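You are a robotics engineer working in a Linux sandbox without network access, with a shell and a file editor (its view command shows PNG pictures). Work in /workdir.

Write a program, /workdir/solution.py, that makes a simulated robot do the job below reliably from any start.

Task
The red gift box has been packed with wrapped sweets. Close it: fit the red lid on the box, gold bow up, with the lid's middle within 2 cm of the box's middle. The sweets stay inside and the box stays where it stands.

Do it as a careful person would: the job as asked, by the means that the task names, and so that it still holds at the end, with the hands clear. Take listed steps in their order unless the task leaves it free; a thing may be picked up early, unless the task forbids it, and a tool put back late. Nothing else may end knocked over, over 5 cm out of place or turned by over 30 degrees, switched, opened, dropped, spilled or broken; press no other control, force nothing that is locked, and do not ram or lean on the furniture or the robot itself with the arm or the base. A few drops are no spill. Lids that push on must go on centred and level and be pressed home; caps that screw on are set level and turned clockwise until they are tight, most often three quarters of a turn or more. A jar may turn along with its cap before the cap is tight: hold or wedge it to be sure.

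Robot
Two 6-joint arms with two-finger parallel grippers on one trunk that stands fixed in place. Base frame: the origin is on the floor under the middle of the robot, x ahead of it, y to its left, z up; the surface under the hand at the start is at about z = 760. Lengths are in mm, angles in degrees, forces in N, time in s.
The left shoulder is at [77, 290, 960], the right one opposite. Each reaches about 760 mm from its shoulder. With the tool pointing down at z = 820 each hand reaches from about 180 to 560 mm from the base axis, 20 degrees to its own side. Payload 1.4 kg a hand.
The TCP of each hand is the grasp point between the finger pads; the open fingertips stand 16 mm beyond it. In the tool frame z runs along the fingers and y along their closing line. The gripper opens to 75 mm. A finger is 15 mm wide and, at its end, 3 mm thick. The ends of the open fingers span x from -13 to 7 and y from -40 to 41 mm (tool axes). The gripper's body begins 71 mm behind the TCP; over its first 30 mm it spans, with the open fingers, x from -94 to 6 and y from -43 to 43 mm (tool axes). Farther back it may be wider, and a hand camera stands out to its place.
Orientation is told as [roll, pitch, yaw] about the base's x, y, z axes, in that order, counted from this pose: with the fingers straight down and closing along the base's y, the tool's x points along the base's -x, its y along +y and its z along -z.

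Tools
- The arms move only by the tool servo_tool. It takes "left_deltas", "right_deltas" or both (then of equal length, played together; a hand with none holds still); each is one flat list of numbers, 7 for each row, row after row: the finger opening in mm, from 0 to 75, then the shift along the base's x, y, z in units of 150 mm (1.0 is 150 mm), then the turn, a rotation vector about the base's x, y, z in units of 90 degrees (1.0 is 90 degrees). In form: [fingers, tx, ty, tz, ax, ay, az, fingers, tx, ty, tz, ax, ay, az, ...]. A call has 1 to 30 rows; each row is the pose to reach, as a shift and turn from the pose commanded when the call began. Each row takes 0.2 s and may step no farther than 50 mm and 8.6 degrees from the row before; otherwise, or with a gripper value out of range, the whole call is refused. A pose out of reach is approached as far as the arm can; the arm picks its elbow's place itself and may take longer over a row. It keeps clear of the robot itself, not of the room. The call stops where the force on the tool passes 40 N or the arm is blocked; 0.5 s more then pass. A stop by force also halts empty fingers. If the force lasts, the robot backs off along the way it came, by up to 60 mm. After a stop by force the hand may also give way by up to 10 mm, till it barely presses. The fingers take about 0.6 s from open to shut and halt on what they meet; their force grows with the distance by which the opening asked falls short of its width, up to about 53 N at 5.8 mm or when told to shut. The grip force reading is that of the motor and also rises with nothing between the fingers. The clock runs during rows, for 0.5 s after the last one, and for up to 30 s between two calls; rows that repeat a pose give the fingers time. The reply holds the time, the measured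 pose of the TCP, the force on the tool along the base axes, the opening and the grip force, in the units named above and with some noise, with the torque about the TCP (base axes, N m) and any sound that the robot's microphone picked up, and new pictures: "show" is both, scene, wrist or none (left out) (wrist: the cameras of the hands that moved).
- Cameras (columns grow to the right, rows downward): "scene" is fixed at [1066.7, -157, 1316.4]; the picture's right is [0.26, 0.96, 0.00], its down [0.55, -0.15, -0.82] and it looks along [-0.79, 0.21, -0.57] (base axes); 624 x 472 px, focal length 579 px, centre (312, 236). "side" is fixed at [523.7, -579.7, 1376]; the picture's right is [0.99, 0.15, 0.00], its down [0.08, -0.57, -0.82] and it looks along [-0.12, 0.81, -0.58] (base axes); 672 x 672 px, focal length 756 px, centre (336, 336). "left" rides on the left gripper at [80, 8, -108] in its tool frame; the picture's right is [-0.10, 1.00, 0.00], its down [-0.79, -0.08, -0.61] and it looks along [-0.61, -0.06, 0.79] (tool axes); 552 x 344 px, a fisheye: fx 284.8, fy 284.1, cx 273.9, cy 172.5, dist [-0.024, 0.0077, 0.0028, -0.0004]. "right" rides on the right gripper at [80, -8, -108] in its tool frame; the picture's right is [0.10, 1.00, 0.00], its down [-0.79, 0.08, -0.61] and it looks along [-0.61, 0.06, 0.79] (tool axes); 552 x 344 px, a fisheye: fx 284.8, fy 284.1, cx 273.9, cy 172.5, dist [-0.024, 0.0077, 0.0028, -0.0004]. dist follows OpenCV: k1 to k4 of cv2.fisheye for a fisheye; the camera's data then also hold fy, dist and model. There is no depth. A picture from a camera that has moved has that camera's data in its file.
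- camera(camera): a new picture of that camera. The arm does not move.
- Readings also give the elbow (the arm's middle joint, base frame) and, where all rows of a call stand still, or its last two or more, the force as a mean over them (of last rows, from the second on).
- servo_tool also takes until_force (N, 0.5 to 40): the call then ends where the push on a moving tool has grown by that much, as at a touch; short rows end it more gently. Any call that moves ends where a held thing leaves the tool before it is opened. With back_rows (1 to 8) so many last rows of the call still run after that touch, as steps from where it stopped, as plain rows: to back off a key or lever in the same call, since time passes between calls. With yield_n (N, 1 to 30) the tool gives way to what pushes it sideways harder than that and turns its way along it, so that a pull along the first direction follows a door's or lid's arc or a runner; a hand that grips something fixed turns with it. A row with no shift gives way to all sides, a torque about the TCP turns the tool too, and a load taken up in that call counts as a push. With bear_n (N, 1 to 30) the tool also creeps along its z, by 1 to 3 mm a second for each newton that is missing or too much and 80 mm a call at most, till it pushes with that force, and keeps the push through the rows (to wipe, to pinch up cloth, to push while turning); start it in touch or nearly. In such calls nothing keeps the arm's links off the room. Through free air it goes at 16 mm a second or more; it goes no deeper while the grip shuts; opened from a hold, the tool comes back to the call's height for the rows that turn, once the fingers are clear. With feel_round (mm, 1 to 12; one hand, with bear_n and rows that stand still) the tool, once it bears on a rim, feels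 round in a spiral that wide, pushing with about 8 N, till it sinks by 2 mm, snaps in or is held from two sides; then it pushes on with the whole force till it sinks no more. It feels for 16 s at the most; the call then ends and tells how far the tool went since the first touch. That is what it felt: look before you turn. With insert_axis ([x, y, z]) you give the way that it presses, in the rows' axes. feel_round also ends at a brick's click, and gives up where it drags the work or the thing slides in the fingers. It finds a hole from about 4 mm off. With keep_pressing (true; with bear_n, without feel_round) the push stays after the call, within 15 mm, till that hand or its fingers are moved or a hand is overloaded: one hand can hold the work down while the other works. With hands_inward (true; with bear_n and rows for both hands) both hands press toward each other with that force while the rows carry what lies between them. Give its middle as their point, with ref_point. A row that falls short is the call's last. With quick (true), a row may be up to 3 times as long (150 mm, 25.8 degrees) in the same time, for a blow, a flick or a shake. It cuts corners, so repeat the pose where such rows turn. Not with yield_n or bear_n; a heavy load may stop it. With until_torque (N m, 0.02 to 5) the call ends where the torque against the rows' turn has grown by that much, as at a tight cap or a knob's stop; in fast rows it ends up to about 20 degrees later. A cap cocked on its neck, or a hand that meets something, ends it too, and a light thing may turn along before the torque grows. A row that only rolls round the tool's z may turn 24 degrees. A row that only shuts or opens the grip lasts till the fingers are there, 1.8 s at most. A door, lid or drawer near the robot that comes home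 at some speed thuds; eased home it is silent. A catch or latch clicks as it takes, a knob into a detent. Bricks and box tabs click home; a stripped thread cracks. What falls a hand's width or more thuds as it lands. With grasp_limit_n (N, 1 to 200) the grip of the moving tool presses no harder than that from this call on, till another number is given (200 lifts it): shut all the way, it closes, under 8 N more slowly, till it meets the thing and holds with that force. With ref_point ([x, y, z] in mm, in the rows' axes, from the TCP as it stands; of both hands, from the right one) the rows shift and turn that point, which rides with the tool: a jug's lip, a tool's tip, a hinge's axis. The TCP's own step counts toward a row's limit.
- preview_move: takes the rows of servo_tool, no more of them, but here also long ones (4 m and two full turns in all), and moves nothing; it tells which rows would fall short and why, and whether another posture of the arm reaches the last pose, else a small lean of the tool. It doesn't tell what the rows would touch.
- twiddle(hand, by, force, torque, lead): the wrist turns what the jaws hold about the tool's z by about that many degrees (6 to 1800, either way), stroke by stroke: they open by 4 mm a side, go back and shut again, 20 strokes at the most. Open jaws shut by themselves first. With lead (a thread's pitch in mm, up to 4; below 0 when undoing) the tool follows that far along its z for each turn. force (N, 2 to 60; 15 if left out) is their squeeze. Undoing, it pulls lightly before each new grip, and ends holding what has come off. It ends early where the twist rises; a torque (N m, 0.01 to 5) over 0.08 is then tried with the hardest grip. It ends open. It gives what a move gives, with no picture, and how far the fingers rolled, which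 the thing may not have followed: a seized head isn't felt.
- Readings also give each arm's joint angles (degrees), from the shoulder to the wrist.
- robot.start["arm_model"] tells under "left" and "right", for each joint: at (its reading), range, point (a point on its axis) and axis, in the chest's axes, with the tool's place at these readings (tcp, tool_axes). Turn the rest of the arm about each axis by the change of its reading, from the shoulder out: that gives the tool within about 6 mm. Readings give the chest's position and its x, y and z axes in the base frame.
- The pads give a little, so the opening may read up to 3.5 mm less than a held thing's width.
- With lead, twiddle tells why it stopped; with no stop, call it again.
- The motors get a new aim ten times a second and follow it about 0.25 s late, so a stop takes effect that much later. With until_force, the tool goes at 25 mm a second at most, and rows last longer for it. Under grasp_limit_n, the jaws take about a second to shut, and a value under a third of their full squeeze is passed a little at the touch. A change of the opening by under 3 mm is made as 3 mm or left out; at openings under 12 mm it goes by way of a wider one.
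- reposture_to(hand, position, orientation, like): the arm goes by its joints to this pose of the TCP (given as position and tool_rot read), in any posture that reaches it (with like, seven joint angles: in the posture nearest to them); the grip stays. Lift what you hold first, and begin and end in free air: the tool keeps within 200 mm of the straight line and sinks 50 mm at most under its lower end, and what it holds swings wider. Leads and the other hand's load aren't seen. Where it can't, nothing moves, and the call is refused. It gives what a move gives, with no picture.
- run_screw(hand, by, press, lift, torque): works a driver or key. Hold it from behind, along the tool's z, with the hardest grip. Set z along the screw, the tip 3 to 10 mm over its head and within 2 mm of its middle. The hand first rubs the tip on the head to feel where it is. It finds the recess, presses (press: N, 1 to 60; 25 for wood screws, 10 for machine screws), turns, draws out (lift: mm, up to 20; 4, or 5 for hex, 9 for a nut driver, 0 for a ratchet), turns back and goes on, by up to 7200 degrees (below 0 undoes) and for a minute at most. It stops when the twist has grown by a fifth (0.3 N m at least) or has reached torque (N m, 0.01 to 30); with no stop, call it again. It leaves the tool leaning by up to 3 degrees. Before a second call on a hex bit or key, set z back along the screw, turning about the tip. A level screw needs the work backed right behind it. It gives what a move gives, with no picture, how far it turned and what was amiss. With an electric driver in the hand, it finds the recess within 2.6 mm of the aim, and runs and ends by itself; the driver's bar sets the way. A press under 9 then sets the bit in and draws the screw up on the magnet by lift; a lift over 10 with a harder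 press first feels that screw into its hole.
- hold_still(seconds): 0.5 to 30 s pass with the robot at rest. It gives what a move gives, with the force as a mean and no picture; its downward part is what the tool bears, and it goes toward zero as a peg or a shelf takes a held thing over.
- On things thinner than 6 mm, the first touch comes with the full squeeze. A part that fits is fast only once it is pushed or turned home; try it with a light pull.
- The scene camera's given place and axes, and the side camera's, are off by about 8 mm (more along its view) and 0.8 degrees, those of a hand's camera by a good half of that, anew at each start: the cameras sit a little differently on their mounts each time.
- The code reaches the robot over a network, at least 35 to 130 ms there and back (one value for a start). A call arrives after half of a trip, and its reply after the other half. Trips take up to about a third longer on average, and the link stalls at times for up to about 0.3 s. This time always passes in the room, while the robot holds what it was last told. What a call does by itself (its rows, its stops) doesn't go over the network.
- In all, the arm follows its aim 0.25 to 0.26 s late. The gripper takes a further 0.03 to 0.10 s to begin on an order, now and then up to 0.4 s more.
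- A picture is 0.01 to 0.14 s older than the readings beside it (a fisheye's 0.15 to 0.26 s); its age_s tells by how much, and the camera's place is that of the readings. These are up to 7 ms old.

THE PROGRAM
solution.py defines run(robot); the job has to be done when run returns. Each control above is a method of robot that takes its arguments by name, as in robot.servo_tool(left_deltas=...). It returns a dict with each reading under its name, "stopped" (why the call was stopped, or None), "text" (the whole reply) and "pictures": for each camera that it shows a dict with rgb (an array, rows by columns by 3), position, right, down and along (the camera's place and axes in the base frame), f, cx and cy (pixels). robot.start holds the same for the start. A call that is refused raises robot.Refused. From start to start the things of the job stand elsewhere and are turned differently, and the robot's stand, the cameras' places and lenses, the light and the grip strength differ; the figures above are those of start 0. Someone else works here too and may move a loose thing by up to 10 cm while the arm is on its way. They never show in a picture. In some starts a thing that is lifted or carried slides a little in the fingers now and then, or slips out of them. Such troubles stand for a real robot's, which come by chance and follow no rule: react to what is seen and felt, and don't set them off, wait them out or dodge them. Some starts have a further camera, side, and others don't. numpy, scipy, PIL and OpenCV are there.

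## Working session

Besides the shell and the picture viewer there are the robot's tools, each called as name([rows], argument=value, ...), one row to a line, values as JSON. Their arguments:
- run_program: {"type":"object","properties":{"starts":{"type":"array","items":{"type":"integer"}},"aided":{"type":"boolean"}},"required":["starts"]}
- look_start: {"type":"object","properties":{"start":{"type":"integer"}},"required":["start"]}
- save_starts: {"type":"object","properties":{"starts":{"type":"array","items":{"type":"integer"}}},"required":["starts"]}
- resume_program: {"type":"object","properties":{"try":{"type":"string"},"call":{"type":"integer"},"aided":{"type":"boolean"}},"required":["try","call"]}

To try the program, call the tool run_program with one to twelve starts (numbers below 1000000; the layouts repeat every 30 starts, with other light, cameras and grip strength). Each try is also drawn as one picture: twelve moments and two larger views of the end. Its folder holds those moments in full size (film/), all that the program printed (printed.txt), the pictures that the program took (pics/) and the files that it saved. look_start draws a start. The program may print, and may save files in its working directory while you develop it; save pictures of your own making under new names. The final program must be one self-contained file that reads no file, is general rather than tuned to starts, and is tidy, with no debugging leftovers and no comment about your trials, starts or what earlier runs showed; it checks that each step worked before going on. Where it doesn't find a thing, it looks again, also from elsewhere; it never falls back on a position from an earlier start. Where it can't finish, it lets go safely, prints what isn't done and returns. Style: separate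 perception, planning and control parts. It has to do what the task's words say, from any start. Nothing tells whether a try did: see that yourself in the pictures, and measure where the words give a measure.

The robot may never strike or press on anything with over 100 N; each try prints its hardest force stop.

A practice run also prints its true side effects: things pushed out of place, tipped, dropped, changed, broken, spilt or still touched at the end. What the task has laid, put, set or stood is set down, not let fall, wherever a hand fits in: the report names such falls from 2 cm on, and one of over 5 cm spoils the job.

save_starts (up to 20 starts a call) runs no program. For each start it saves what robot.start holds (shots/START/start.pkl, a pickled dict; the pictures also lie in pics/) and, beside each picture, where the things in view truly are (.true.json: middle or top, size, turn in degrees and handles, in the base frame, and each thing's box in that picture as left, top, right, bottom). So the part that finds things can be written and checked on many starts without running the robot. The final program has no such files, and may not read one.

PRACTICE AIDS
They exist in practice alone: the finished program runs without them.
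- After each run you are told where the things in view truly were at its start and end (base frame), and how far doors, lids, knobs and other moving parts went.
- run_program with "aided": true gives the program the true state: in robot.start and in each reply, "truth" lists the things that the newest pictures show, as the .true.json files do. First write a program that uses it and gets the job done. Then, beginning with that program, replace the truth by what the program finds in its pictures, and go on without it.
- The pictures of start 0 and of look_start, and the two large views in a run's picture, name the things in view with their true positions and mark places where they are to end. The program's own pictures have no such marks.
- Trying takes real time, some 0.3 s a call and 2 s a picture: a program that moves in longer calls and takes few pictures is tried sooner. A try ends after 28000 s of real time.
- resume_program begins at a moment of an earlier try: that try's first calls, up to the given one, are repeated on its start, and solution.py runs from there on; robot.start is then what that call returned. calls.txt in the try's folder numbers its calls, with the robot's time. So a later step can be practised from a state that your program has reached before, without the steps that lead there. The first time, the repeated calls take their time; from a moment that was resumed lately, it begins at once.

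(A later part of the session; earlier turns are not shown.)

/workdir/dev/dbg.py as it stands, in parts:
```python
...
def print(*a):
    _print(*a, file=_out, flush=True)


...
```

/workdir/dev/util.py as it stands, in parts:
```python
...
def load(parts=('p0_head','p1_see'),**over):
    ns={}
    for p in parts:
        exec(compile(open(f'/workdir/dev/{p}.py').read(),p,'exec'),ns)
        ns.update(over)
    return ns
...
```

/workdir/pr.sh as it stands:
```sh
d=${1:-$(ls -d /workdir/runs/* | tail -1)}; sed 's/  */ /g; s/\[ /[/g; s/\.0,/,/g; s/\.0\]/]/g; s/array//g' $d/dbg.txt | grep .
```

```bash
cd /workdir; cat dev/e5.py dev/util.py dev/ov.py dev/show.py dev/t1.py
```

```text
def grasp_pose(direction, tilt, along=0, gap=4):
    R=hand_rotation(direction,tilt);t=np.radians(tilt)
    return pose([along-7*R[0,2],-7*R[1,2],LID_HEIGHT+gap+16*np.cos(t)+6*np.sin(t)],R)
def run(robot):
    arms={h:Arm(robot,h) for h in('left','right')};A,B=arms['left'],arms['right']
    E=Eyes(robot,arms);E.survey()
    bx=E.box[:3,3]
    B.move(pose(bx+[-10,-235,165],hand_rotation(85,30)))
    def aim(skew=0,tilt=30,**kw):
        flip=0 if np.cos(np.radians(heading(E.lid)+30))>0 else 180
        return E.lid@grasp_pose(flip+skew,tilt,**kw)
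    A.opening=45
    A.go(moved(aim(),[0,0,70]))
    E.track([],E.lid,ON_TABLE)
    for k in range(2):
        A.go(moved(aim(),[0,0,28]),12)
        E.track(['left'],E.lid,ON_TABLE)
    A.go(aim(),6)
    A.grip(0,grasp_limit_n=30)
    E.track(['left'],E.lid,IN_THE_AIR)
    held=np.linalg.inv(A.seen)@E.lid
    def put(L,step):
        A.go(L@np.linalg.inv(held),step)
    def look():
        nonlocal held
        E.track(['left','right'],A.seen@held,IN_THE_AIR)
        new=np.linalg.inv(A.seen)@E.lid;print('   slid',offset(new,held));held=new
    put(moved(E.lid,[0,0,85]),15)
    k=np.round((heading(E.lid)-heading(E.box))/90)
    over=lambda h,e=(0,0,0):E.box@pose([0,0,BOX_HEIGHT+h],turn(k*90*Z))@pose([e[0],e[1],0],turn(e[2]*Z))
    put(over(20),20);look()
    for e in((0,0,0),(0,2,0),(3.5,0,0),(0,-5,0),(0,0,4)):
        print('TRY',e)
        put(over(7,e),6);look()
        put(over(5,e),6);look()
        put(over(-12,e),3);look()
        put(moved(E.lid,[0,0,25]),5);look()
    put(over(5),6);look()
    put(over(-30),3);look()
    A.grip(45);A.go(moved(A.seen,[0,0,60]),12);E.track(['right'],E.lid,IN_THE_AIR)
import pickle,json,glob,time,sys
sys.path.insert(0,'/workdir/dev')
from show import grid
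def load(parts=('p0_head','p1_see'),**over):
    ns={}
    for p in parts:
        exec(compile(open(f'/workdir/dev/{p}.py').read(),p,'exec'),ns)
        ns.update(over)
    return ns
def truth(i):
    th={}
    for f in glob.glob(f'/workdir/shots/{i}/pics/*.true.json'):
        for t in json.load(open(f))['things']: th.setdefault(t['name'],t)
    return th['box lid'],th['gift box']
def draw(view,things,sc=3,pad=15,reach=3):
    import cv2,numpy as np
    im=cv2.resize(view.picture['rgb'][:,:,::-1],None,fx=sc,fy=sc,interpolation=cv2.INTER_CUBIC)
    allp=[]
    for t in things:
        pts,g,d,f=view.find_edges(t,[o for o in things if o is not t],reach)
        if not len(pts): continue
        px=view.project(pts);allp.append(px)
        for p,dd,ff in zip(px,d,f):
            q=tuple(np.round(((p+.5)*sc-.5)*16).astype(int))
            cv2.circle(im,q,20,(255,0,0) if not ff else (0,255,0) if abs(dd)<.5 else (0,255,255) if abs(dd)<1 else (255,0,255),-1,cv2.LINE_AA,4)
    if allp and pad is not None:
        a=np.vstack(allp);lo=np.maximum(a.min(0)-pad,0).astype(int)*sc;hi=(a.max(0)+pad).astype(int)*sc
        im=im[lo[1]:hi[1],lo[0]:hi[0]].copy()
    return im
from util import *
globals().update(load())
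import os
run=sys.argv[1]
if run=='last': run=sorted(glob.glob('/workdir/runs/*'))[-1]
L=pickle.load(open(run+'/log.pkl','rb'));ims=[]
for a in sys.argv[3:]:
    k,c=a.split(':')[:2];e=L[int(k)];v=View(c,e['pictures'][c],[1]*6);v.pose=e['cams'][c]
    im=draw(v,[Thing(LID,e['lid'],[1]*6),Thing(BOX,e['box'],[1]*6)],3,pad=40)
    s=min(640/im.shape[1],480/im.shape[0]);im=cv2.resize(im,None,fx=s,fy=s,interpolation=cv2.INTER_AREA)
    cv2.putText(im,a,(5,20),0,.6,(0,255,255),2);ims.append(im)
grid(ims,int(sys.argv[2]),'/workdir/viz/o.png')
import pickle,sys,numpy as np,cv2,glob
def grid(ims,cols,out):
    h=max(i.shape[0] for i in ims); w=max(i.shape[1] for i in ims)
    rows=(len(ims)+cols-1)//cols
    M=np.zeros((rows*h,cols*w,3),np.uint8)
    for k,im in enumerate(ims):
        M[k//cols*h:k//cols*h+im.shape[0],k%cols*w:k%cols*w+im.shape[1]]=im
    cv2.imwrite(out,M)
if __name__=='__main__':
    L=pickle.load(open(sys.argv[1]+'/log.pkl','rb'))
    sc=float(sys.argv[2]);cols=int(sys.argv[3]);ims=[]
    for a in sys.argv[4:]:
        k,c=a.split(':')[:2];im=L[int(k)]['pictures'][c]['rgb'][:,:,::-1]
        s=sc
        if a.count(':')==2:
            x,y,w,h,s=map(float,a.split(':')[2].split(','));im=im[int(y):int(y+h),int(x):int(x+w)]
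        im=cv2.resize(im,None,fx=s,fy=s,interpolation=cv2.INTER_CUBIC)
        cv2.putText(im,f"{k} {L[int(k)]['tag']} {c}",(5,20),0,0.6,(0,255,255),2);ims.append(im)
    grid(ims,cols,'viz/o.png')
from util import *
globals().update(load())
FLAT=(100,100,.3,.1,.1,30)
ims=[]
for i in range(40):
    s=pickle.load(open(f'shots/{i}/start.pkl','rb'));l,b=truth(i)
    t0=time.process_time()
    v=View('scene',s['pictures']['scene'],(6,6,6,.6,.6,.6))
    sl,L=search_table(LID,v)[0]; lid=Thing(LID,L,FLAT)
    sb,B=search_table(BOX,v,lid)[0]; box=Thing(BOX,B,FLAT)
    fit([lid,box],[v])
    print(i,'%.2f %.2f'%(sl,sb),np.round(lid.pose[:2,3]-l['centre'][:2],1),round((heading(lid.pose)-l['yaw']+90)%180-90,1),np.round(box.pose[:2,3]-b['centre'][:2],1),round((heading(box.pose)-b['yaw']+90)%180-90,1),lid.support,box.support,np.round(offset(v.pose,v.told),1),'%.1fs'%(time.process_time()-t0))
    if i in(0,2,12): ims.append(draw(v,[lid,box]))
grid(ims,3,'viz/o.png')
```

View /workdir/start0/pics/000_scene.png

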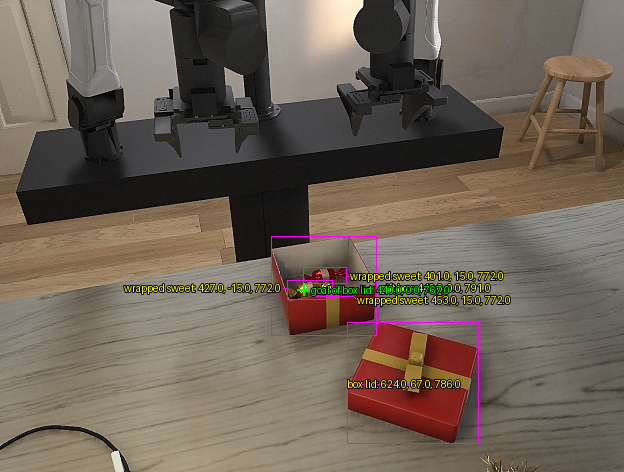

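```bash
cd /workdir; sh pr.sh runs/010_start25 | cut -c1-190 | head -90; ls runs/010_start25
```

```text
SEE 0 box 437 2 y89.9 lid-box 178.7 110.8 -0.1 y2.7 t0.0 TRUE 179 111 0 y3 t0 | sc 114/117 145/146 si 124/124 109/118
 mv [165.8 -157.2 -76.4 21.7 -24.8 82.6] miss [-0.8 0.7 -1.2 0. 0.3 0.2] F [-3.4, 1, -0.7] w 75.1
 mv [324. -55.1 -126. 1.1 -30.1 2.5] miss [0.1 2.9 -0.2 0.2 0. -0.1] F [-7.2, 2, -1.2] w 45.1
SEE 1 box 437 1 y90.0 lid-box 179.0 110.9 0.0 y2.5 t0.0 TRUE 179 111 0 y3 t0 | sc 113/117 143/146 si 55/124 0/118
 mv [-0.3 -2.9 -41.7 -0.3 0. 0.1] miss [-4.7 1.6 -7.5 0.7 1.2 0.4] F [-8.4, 4.2, 0.1] w 45.1
SEE 2 box 437 1 y90.0 lid-box 179.0 110.9 0.0 y2.6 t0.0 TRUE 179 111 0 y3 t0 | sc 107/117 146/146 si 39/124 0/118 le 87/97 0/0
 mv [9.8 -2.3 6.6 -2.7 -1.3 -0.4] miss [1.1 -2. 0.7 -0.4 -0.1 -0.1] F [-6.3, 2.3, -0.6] w 45.1
SEE 3 box 437 2 y90.0 lid-box 178.9 110.8 -0.0 y2.5 t0.0 TRUE 179 111 0 y3 t0 | sc 105/117 144/146 si 42/124 1/118 le 84/88 0/0
 mv [-0.5 4.3 -28. 0.3 0.1 0.4] miss [-2. 0.6 -1.5 0.1 0.5 -0.1] F [-0.2, -0.5, 1.7] w 45.1
 grip 0 17.4 26.0
SEE 4 box 436 2 y90.0 lid-box 179.0 112.7 0.2 y1.9 t0.2 TRUE 179 113 0 y2 t0 | sc 96/117 144/146 si 36/124 1/118 le 89/103 0/0
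 mv [0. 0. 85. 0. -0. 0.] miss [0.8 -0.1 0.5 0. -0.2 -0. ] F [-3.5, 1, -0.3] w 17.0
 mv [-180.1 -112.5 -3.7 0. -0.1 -1.9] miss [-1.3 2.5 -11.6 1. 1.1 0.1] F [3.4, -3.1, -1.7] w 17.0
SEE 5 box 439 2 y89.5 lid-box 0.7 6.9 70.3 y-0.2 t1.8 TRUE 1 7 70 y0 t1 | sc 80/120 74/74 si 0/124 0/64 le 83/103 3/3 ri 64/97 56/66
 slid [0.1 -0.1 -0. 0.3 0.1 0.5]
TRY (0, 0, 0)
 mv [-1. -5.5 -1.3 -1.8 -0.4 0.2] miss [0.2 1.5 -3.2 0.2 0.4 -0.3] F [4.5, -3.1, 0.1] w 17.0
SEE 6 box 439 2 y89.8 lid-box -0.0 2.1 66.4 y-0.3 t0.8 TRUE 0 2 66 y0 t0 | sc 78/120 73/73 si 0/124 0/46 le 85/103 2/2 ri 52/97 49/58
 slid [-0. -0. 0. 0. 0. 0.]
 mv [-0.6 -2.3 0.6 0.2 -0.8 0.3] miss [-0.7 0.3 0.1 -0.2 -0. -0. ] F [3.5, -3.9, -0.3] w 17.0
SEE 7 box 439 2 y89.7 lid-box -0.7 0.0 66.9 y-0.0 t0.5 TRUE -1 0 66 y0 t1 | sc 82/120 74/74 si 0/124 0/45 le 84/103 2/2 ri 51/97 47/56
 slid [0. -0. -0. 0. -0. 0.]
 mv [1. -0.4 -16.9 0.4 0.3 0. ] miss [0.8 -1.9 10.4 -0.3 -1. 0.1] F [-1.4, 1.4, 5.1] w 17.0
SEE 8 box 439 2 y89.6 lid-box 0.5 -1.9 61.8 y-0.5 t0.9 TRUE 1 -2 61 y-1 t0 | sc 84/120 66/66 si 0/124 0/41 le 84/102 1/1 ri 56/97 44/44
 slid [1.2 0.4 -0.4 -0.1 1.7 1. ]
 mv [0. 0. 25. -0. 0. -0.] miss [-1.1 1.9 -2.7 0.2 0.2 0. ] F [1, 0.1, -1.9] w 17.0
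SEE 9 box 438 2 y89.0 lid-box 0.1 -0.7 81.7 y-0.1 t1.1 TRUE 0 -1 82 y0 t1 | sc 94/120 94/94 si 0/124 1/65 le 85/102 0/0 ri 68/97 67/75
 slid [-0. -0. -0. 0.1 -0. 0. ]
TRY (0, 2, 0)
 mv [-0.9 -0.7 -12.7 -0.8 -0.8 0.1] miss [-0.7 -0.8 -0.6 0. 0.1 -0.1] F [6, -4.9, -0.7] w 17.0
SEE 10 box 438 2 y89.3 lid-box -0.8 -1.8 69.0 y-0.3 t0.3 TRUE -1 -2 69 y0 t1 | sc 85/120 74/74 si 0/124 0/45 le 83/102 0/0 ri 54/97 47/64
 slid [0. -0.1 -0. 0.1 -0. 0. ]
 mv [0.8 -0.4 -2. 0.3 -0. 0.3] miss [-1.9 0.5 -5.5 0.3 0.6 -0.2] F [-3.7, 4.4, -0.6] w 17.0
SEE 11 box 438 2 y89.2 lid-box -2.1 -1.7 62.7 y0.0 t0.8 TRUE -2 -2 62 y0 t0 | sc 82/120 70/70 si 0/124 0/42 le 85/102 0/0 ri 53/97 45/45
 slid [-0. -0.1 0. 0. -0. 0. ]
 mv [1.5 -0.1 -12.7 -0.2 -0.8 0. ] miss [0.1 0.1 10.3 0.9 -0.6 0.2] F [1.2, -3, 9.8] w 17.0
SEE 12 box 439 2 y89.1 lid-box -1.3 -2.5 61.3 y-0.3 t0.9 TRUE -2 -3 62 y0 t1 | sc 86/120 70/70 si 0/124 0/40 le 84/103 1/1 ri 53/97 44/44
 slid [0.4 0.1 -0.2 -0.1 0.5 0.2]
 mv [0. 0. 25. 0. -0. -0.] miss [-0.1 -0.5 1.6 -0.4 0.4 -0.3] F [0.4, 0.1, -3.6] w 17.0
SEE 13 box 439 2 y88.6 lid-box -2.0 -3.2 85.4 y-0.1 t0.9 TRUE -3 -3 86 y0 t1 | sc 101/120 96/96 si 0/124 1/66 le 86/103 0/0 ri 69/97 71/77
 slid [-0. -0. 0. 0.1 0. 0. ]
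TRY (3.5, 0, 0)
 mv [-1.8 4. -16.4 -0.9 -0.4 0.1] miss [-0. 0.1 -4. -0.1 -0.6 0.2] F [2.7, -3.7, -0.9] w 17.0
SEE 14 box 439 2 y89.0 lid-box -3.4 -0.1 65.8 y-0.4 t0.9 TRUE -5 0 65 y0 t1 | sc 87/120 74/74 si 0/124 0/44 le 83/103 0/0 ri 51/97 46/46
 slid [0. -0. 0. 0. -0. -0.]
 mv [0.5 -0.3 1.3 0.5 0.7 0.3] miss [-0.7 -0.4 -4.2 0.2 0.7 0. ] F [-2.8, 2.3, 0.2] w 17.0
SEE 15 box 439 2 y89.0 lid-box -4.4 -0.2 63.5 y-0.0 t0.6 TRUE -5 0 63 y0 t0 | sc 80/102 74/74 si 0/124 0/43 le 85/103 0/0 ri 52/97 46/46
 slid [0. -0.1 -0. 0. 0. 0. ]
 mv [0.4 0.4 -13.5 -0.1 -0.6 0. ] miss [1.4 -0.7 -1.7 0.1 -0.2 0.1] F [0.2, -0.9, 2.2] w 17.0
SEE 16 box 438 2 y89.0 lid-box -0.8 -0.1 48.4 y0.2 t0.6 TRUE -1 0 48 y0 t1 | sc 86/120 57/57 si 0/124 0/35 le 85/103 1/1 ri 53/97 38/38
 slid [-0.2 -0.1 0.1 0.1 -0.3 -0. ]
 mv [0. 0. 25. 0. -0. 0.] miss [0. 0.6 -1.2 -0.2 0.5 -0. ] F [0.3, -0.8, -2.8] w 17.0
SEE 17 box 437 3 y88.8 lid-box -0.5 -0.8 71.1 y0.3 t0.1 TRUE -1 0 71 y0 t1 | sc 86/120 74/83 si 0/124 0/46 le 83/103 0/0 ri 60/97 54/66
 slid [-0. -0. -0. 0.1 -0. 0. ]
TRY (0, -5, 0)
 mv [0.5 5.8 -2.1 -0.1 -0.1 -0.3] miss [0. 1. -1.3 0.1 -0.1 0.1] F [3.7, -3.8, -0.8] w 17.0
SEE 18 box 437 2 y88.9 lid-box -0.0 5.8 68.2 y-0.3 t0.1 TRUE -1 6 68 y0 t1 | sc 86/120 74/74 si 0/124 0/64 le 82/103 1/1 ri 57/97 54/66
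 slid [0. -0. 0. 0. 0. 0.]
 mv [0. -0.8 -1.2 -0. -0.1 0.3] miss [-1.1 -2. -0.9 -0.4 0.1 -0.3] F [-1.7, 0.4, 1] w 17.0
SEE 19 box 437 2 y89.0 lid-box 0.1 4.3 66.9 y-0.1 t0.7 TRUE 0 5 67 y0 t1 | sc 84/120 74/74 si 0/124 0/64 le 83/103 1/1 ri 53/97 49/64
 slid [-0. -0. 0. 0. -0. 0.]
 mv [0.1 0.1 -16.9 0.7 0.1 0.1] miss [0.3 -2.5 9.2 -1.1 -0.2 -0.1] F [-0.8, 2.4, 5.4] w 17.0
SEE 20 box 437 2 y89.1 lid-box 0.2 1.5 59.6 y-1.2 t2.5 TRUE 0 2 59 y-1 t2 | sc 91/120 66/66 si 0/122 0/43 le 85/103 1/1 ri 50/94 45/45
 slid [0.8 -0.9 -0.4 1.3 1. 0.3]
 mv [-0. -0. 25. -0. 0. -0.] miss [0. 0.3 -0.7 -0.1 0.1 0. ] F [0.5, 0.7, -2.7] w 17.0
SEE 21 box 436 2 y88.4 lid-box 0.7 0.8 81.6 y-0.5 t2.0 TRUE 1 2 82 y-1 t2 | sc 103/120 94/95 si 0/122 0/67 le 84/103 1/1 ri 69/97 70/78
 slid [-0. -0. -0. 0.1 -0. 0. ]
TRY (0, 0, 4)
 mv [-1. -2.8 -12.7 2. -0.2 4.5] miss [-2.1 -3. -7. -0.3 1.3 -0.6] F [-3.7, 4.6, -0.4] w 17.0
SEE 22 box 436 2 y88.4 lid-box -2.7 -2.7 64.4 y3.4 t2.0 TRUE -2 -2 64 y3 t1 | sc 84/111 72/72 si 0/124 0/42 le 89/103 0/0 ri 53/97 46/46
 slid [0. 0. 0. -0. 0. -0.]
 mv [1. 2.5 2.5 0.2 -2. 0.7] miss [-0.4 -0.5 -2.4 0.1 0.4 -0.1] F [3.7, -3.1, -0.2] w 17.0
SEE 23 box 436 2 y88.5 lid-box -1.2 -0.5 63.6 y3.8 t0.1 TRUE -1 0 63 y3 t1 | sc 83/114 71/71 si 0/124 0/43 le 87/103 0/0 ri 51/97 45/45
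 slid [0. 0. -0. 0. -0. 0.]
 mv [1.2 0.4 -13.7 0.1 -0.1 0.2] miss [1.9 0.7 10.8 -0.1 -0.9 0.4] F [-1, -0.5, 8] w 17.0
SEE 24 box 437 2 y88.4 lid-box 0.5 -1.3 62.1 y3.9 t0.8 TRUE 0 -1 62 y3 t0 | sc 84/117 67/67 si 0/120 0/42 le 86/98 0/0 ri 50/97 45/45
 slid [1.5 0.5 -0.7 -0.4 2.2 0.7]
 mv [0. -0. 25. -0. 0. -0.] miss [-0.3 0.3 0.2 -0.5 -0.1 0.3] F [0.8, -0.6, -2.7] w 17.0
SEE 25 box 437 2 y88.3 lid-box -0.1 -1.8 84.9 y4.3 t0.7 TRUE -1 -2 85 y4 t0 | sc 96/120 96/96 si 0/124 0/66 le 83/100 0/0 ri 67/97 71/78
 slid [0.1 0. -0. -0. 0.1 0. ]
 mv [-0.6 2.1 -18. -0. -0.9 -4.2] miss [-1.4 2. -4.6 0.1 0.1 -0.2] F [3.1, -4.2, -0.4] w 17.0
SEE 26 box 436 2 y88.5 lid-box -1.6 2.4 63.3 y-0.3 t0.4 TRUE -2 3 63 y-1 t1 | sc 82/120 72/72 si 0/124 0/45 le 82/100 1/1 ri 51/97 46/46
 slid [0. -0. -0. 0. 0. -0.]
 mv [1.4 -2.6 -31.3 0.3 -0.2 0.3] miss [-1. -0.8 2.7 0.1 -0. -0. ] F [-3.5, 3.2, 6.1] w 17.0
SEE 27 box 434 2 y88.5 lid-box 4.3 0.4 39.1 y-0.4 t1.0 TRUE 1 0 36 y0 t0 | sc 86/120 40/40 si 0/119 1/31 le 72/87 0/1 ri 42/92 0/33
 slid [0.6 -0.2 -0.3 0.1 1. 0.3]
 grip 45 44.8 0.0
 mv [0. 0. 60. -0. -0. 0.] miss [-0.1 -0.6 2. -0.6 0.2 0.2] F [0.2, 1, -2] w 45.1
SEE 28 box 435 0 y88.6 lid-box 4.6 -0.2 40.3 y-0.3 t1.0 TRUE 1 0 36 y-1 t0 | sc 98/120 40/40 si 0/119 0/31 ri 43/92 0/33
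calls.txt
dbg.txt
film
film.png
log.pkl
pics
printed.txt
solution.py
```

```bash
cd /workdir; python3 dev/ov.py runs/010_start25 2 28:scene 28:right 26:right 27:left
```

```text
(no output)
```

View /workdir/viz/o.png

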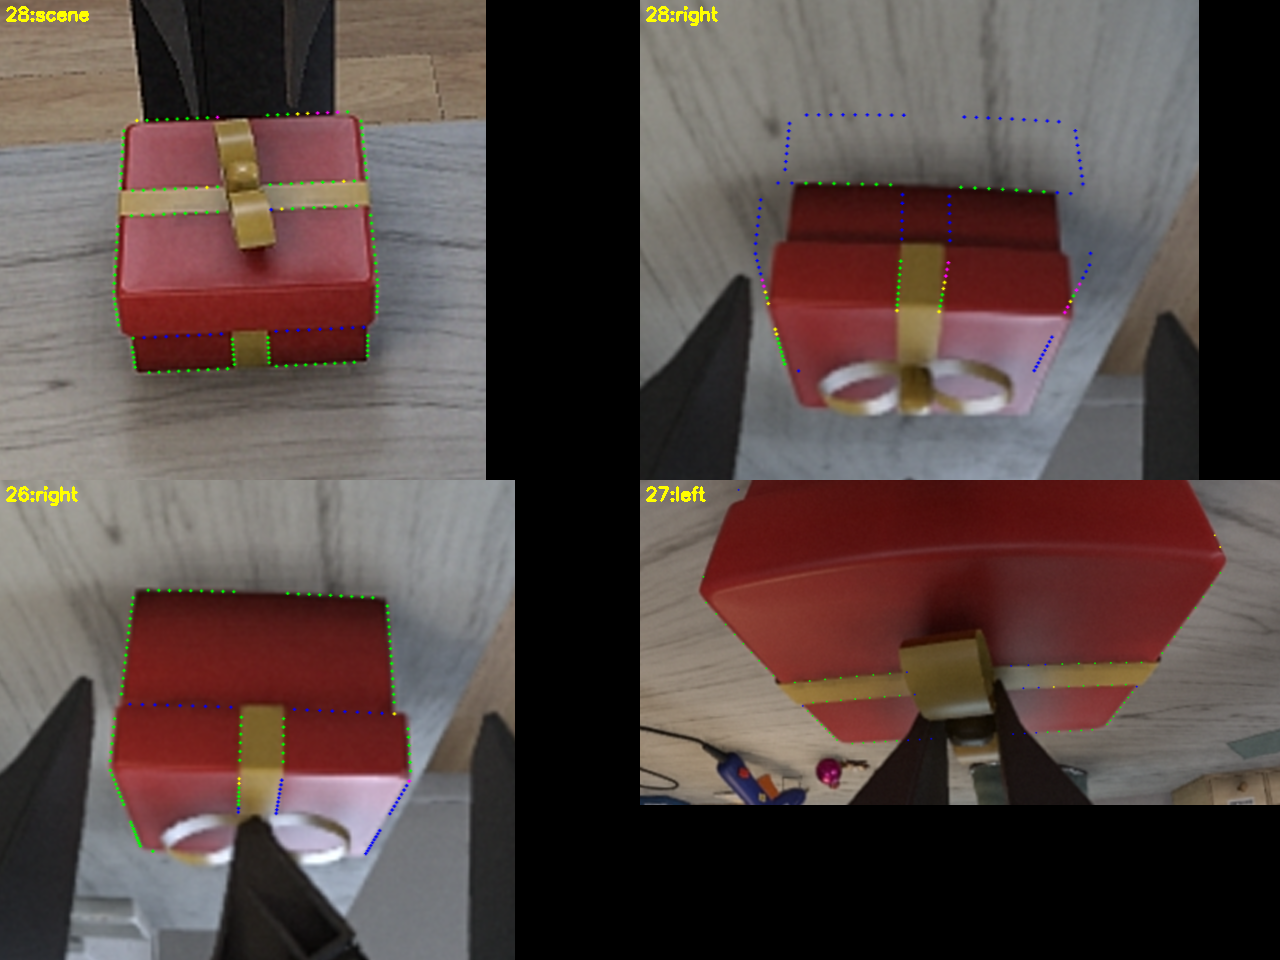

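```bash
cd /workdir; python3 - <<'E'
import pickle,numpy as np
s=pickle.load(open('shots/0/start.pkl','rb'))
m=s['arm_model']['left']
for k in m: print(k,np.round(m[k],2).tolist())
print(s.keys()); print({k:(v if k!='rgb' else v.shape) for k,v in s['pictures']['left'].items()})
E
cat runs/010_start25/calls.txt | head -12 | cut -c1-200; nproc
```

```text
at [30.77, 14.96, 0.0, 90.08, 74.68, 90.25, 30.56]
range [[-148.0, 173.0], [-88.0, 118.0], [0.0, 0.0], [2.0, 175.0], [-88.0, 88.0], [2.0, 178.0], [-118.0, 118.0]]
point [[60.0, 300.0, -40.9], [77.2, 289.7, 0.0], [77.2, 289.7, 0.0], [135.7, 254.9, 255.0], [352.4, 125.9, 249.4], [386.7, 105.5, 175.6], [353.0, 125.7, 140.1]]
axis [[0.0, 0.0, -1.0], [0.51, 0.86, 0.0], [0.0, 0.0, 0.0], [0.51, 0.86, 0.0], [0.51, 0.86, 0.0], [0.86, -0.51, 0.0], [-0.01, -0.0, 1.0]]
1 0.3 s camera
2 0.4 s camera
3 6.0 s servo_tool
4 9.8 s servo_tool
5 10.8 s hold_still
6 10.9 s camera
7 10.9 s camera
8 12.8 s servo_tool
9 13.9 s hold_still
10 13.9 s camera
11 14.0 s camera
12 14.1 s camera
2Traceback (most recent call last):
  File "<stdin>", line 4, in <module>
    return _wrapfunc(a, 'round', decimals=decimals, out=out)
    return _wrapit(obj, method, *args, **kwds)
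    result = getattr(arr, method)(*args, **kwds)
numpy._core._exceptions._UFuncOutputCastingError: Cannot cast ufunc 'multiply' output from dtype('float64') to dtype('bool') with casting rule 'same_kind'
```

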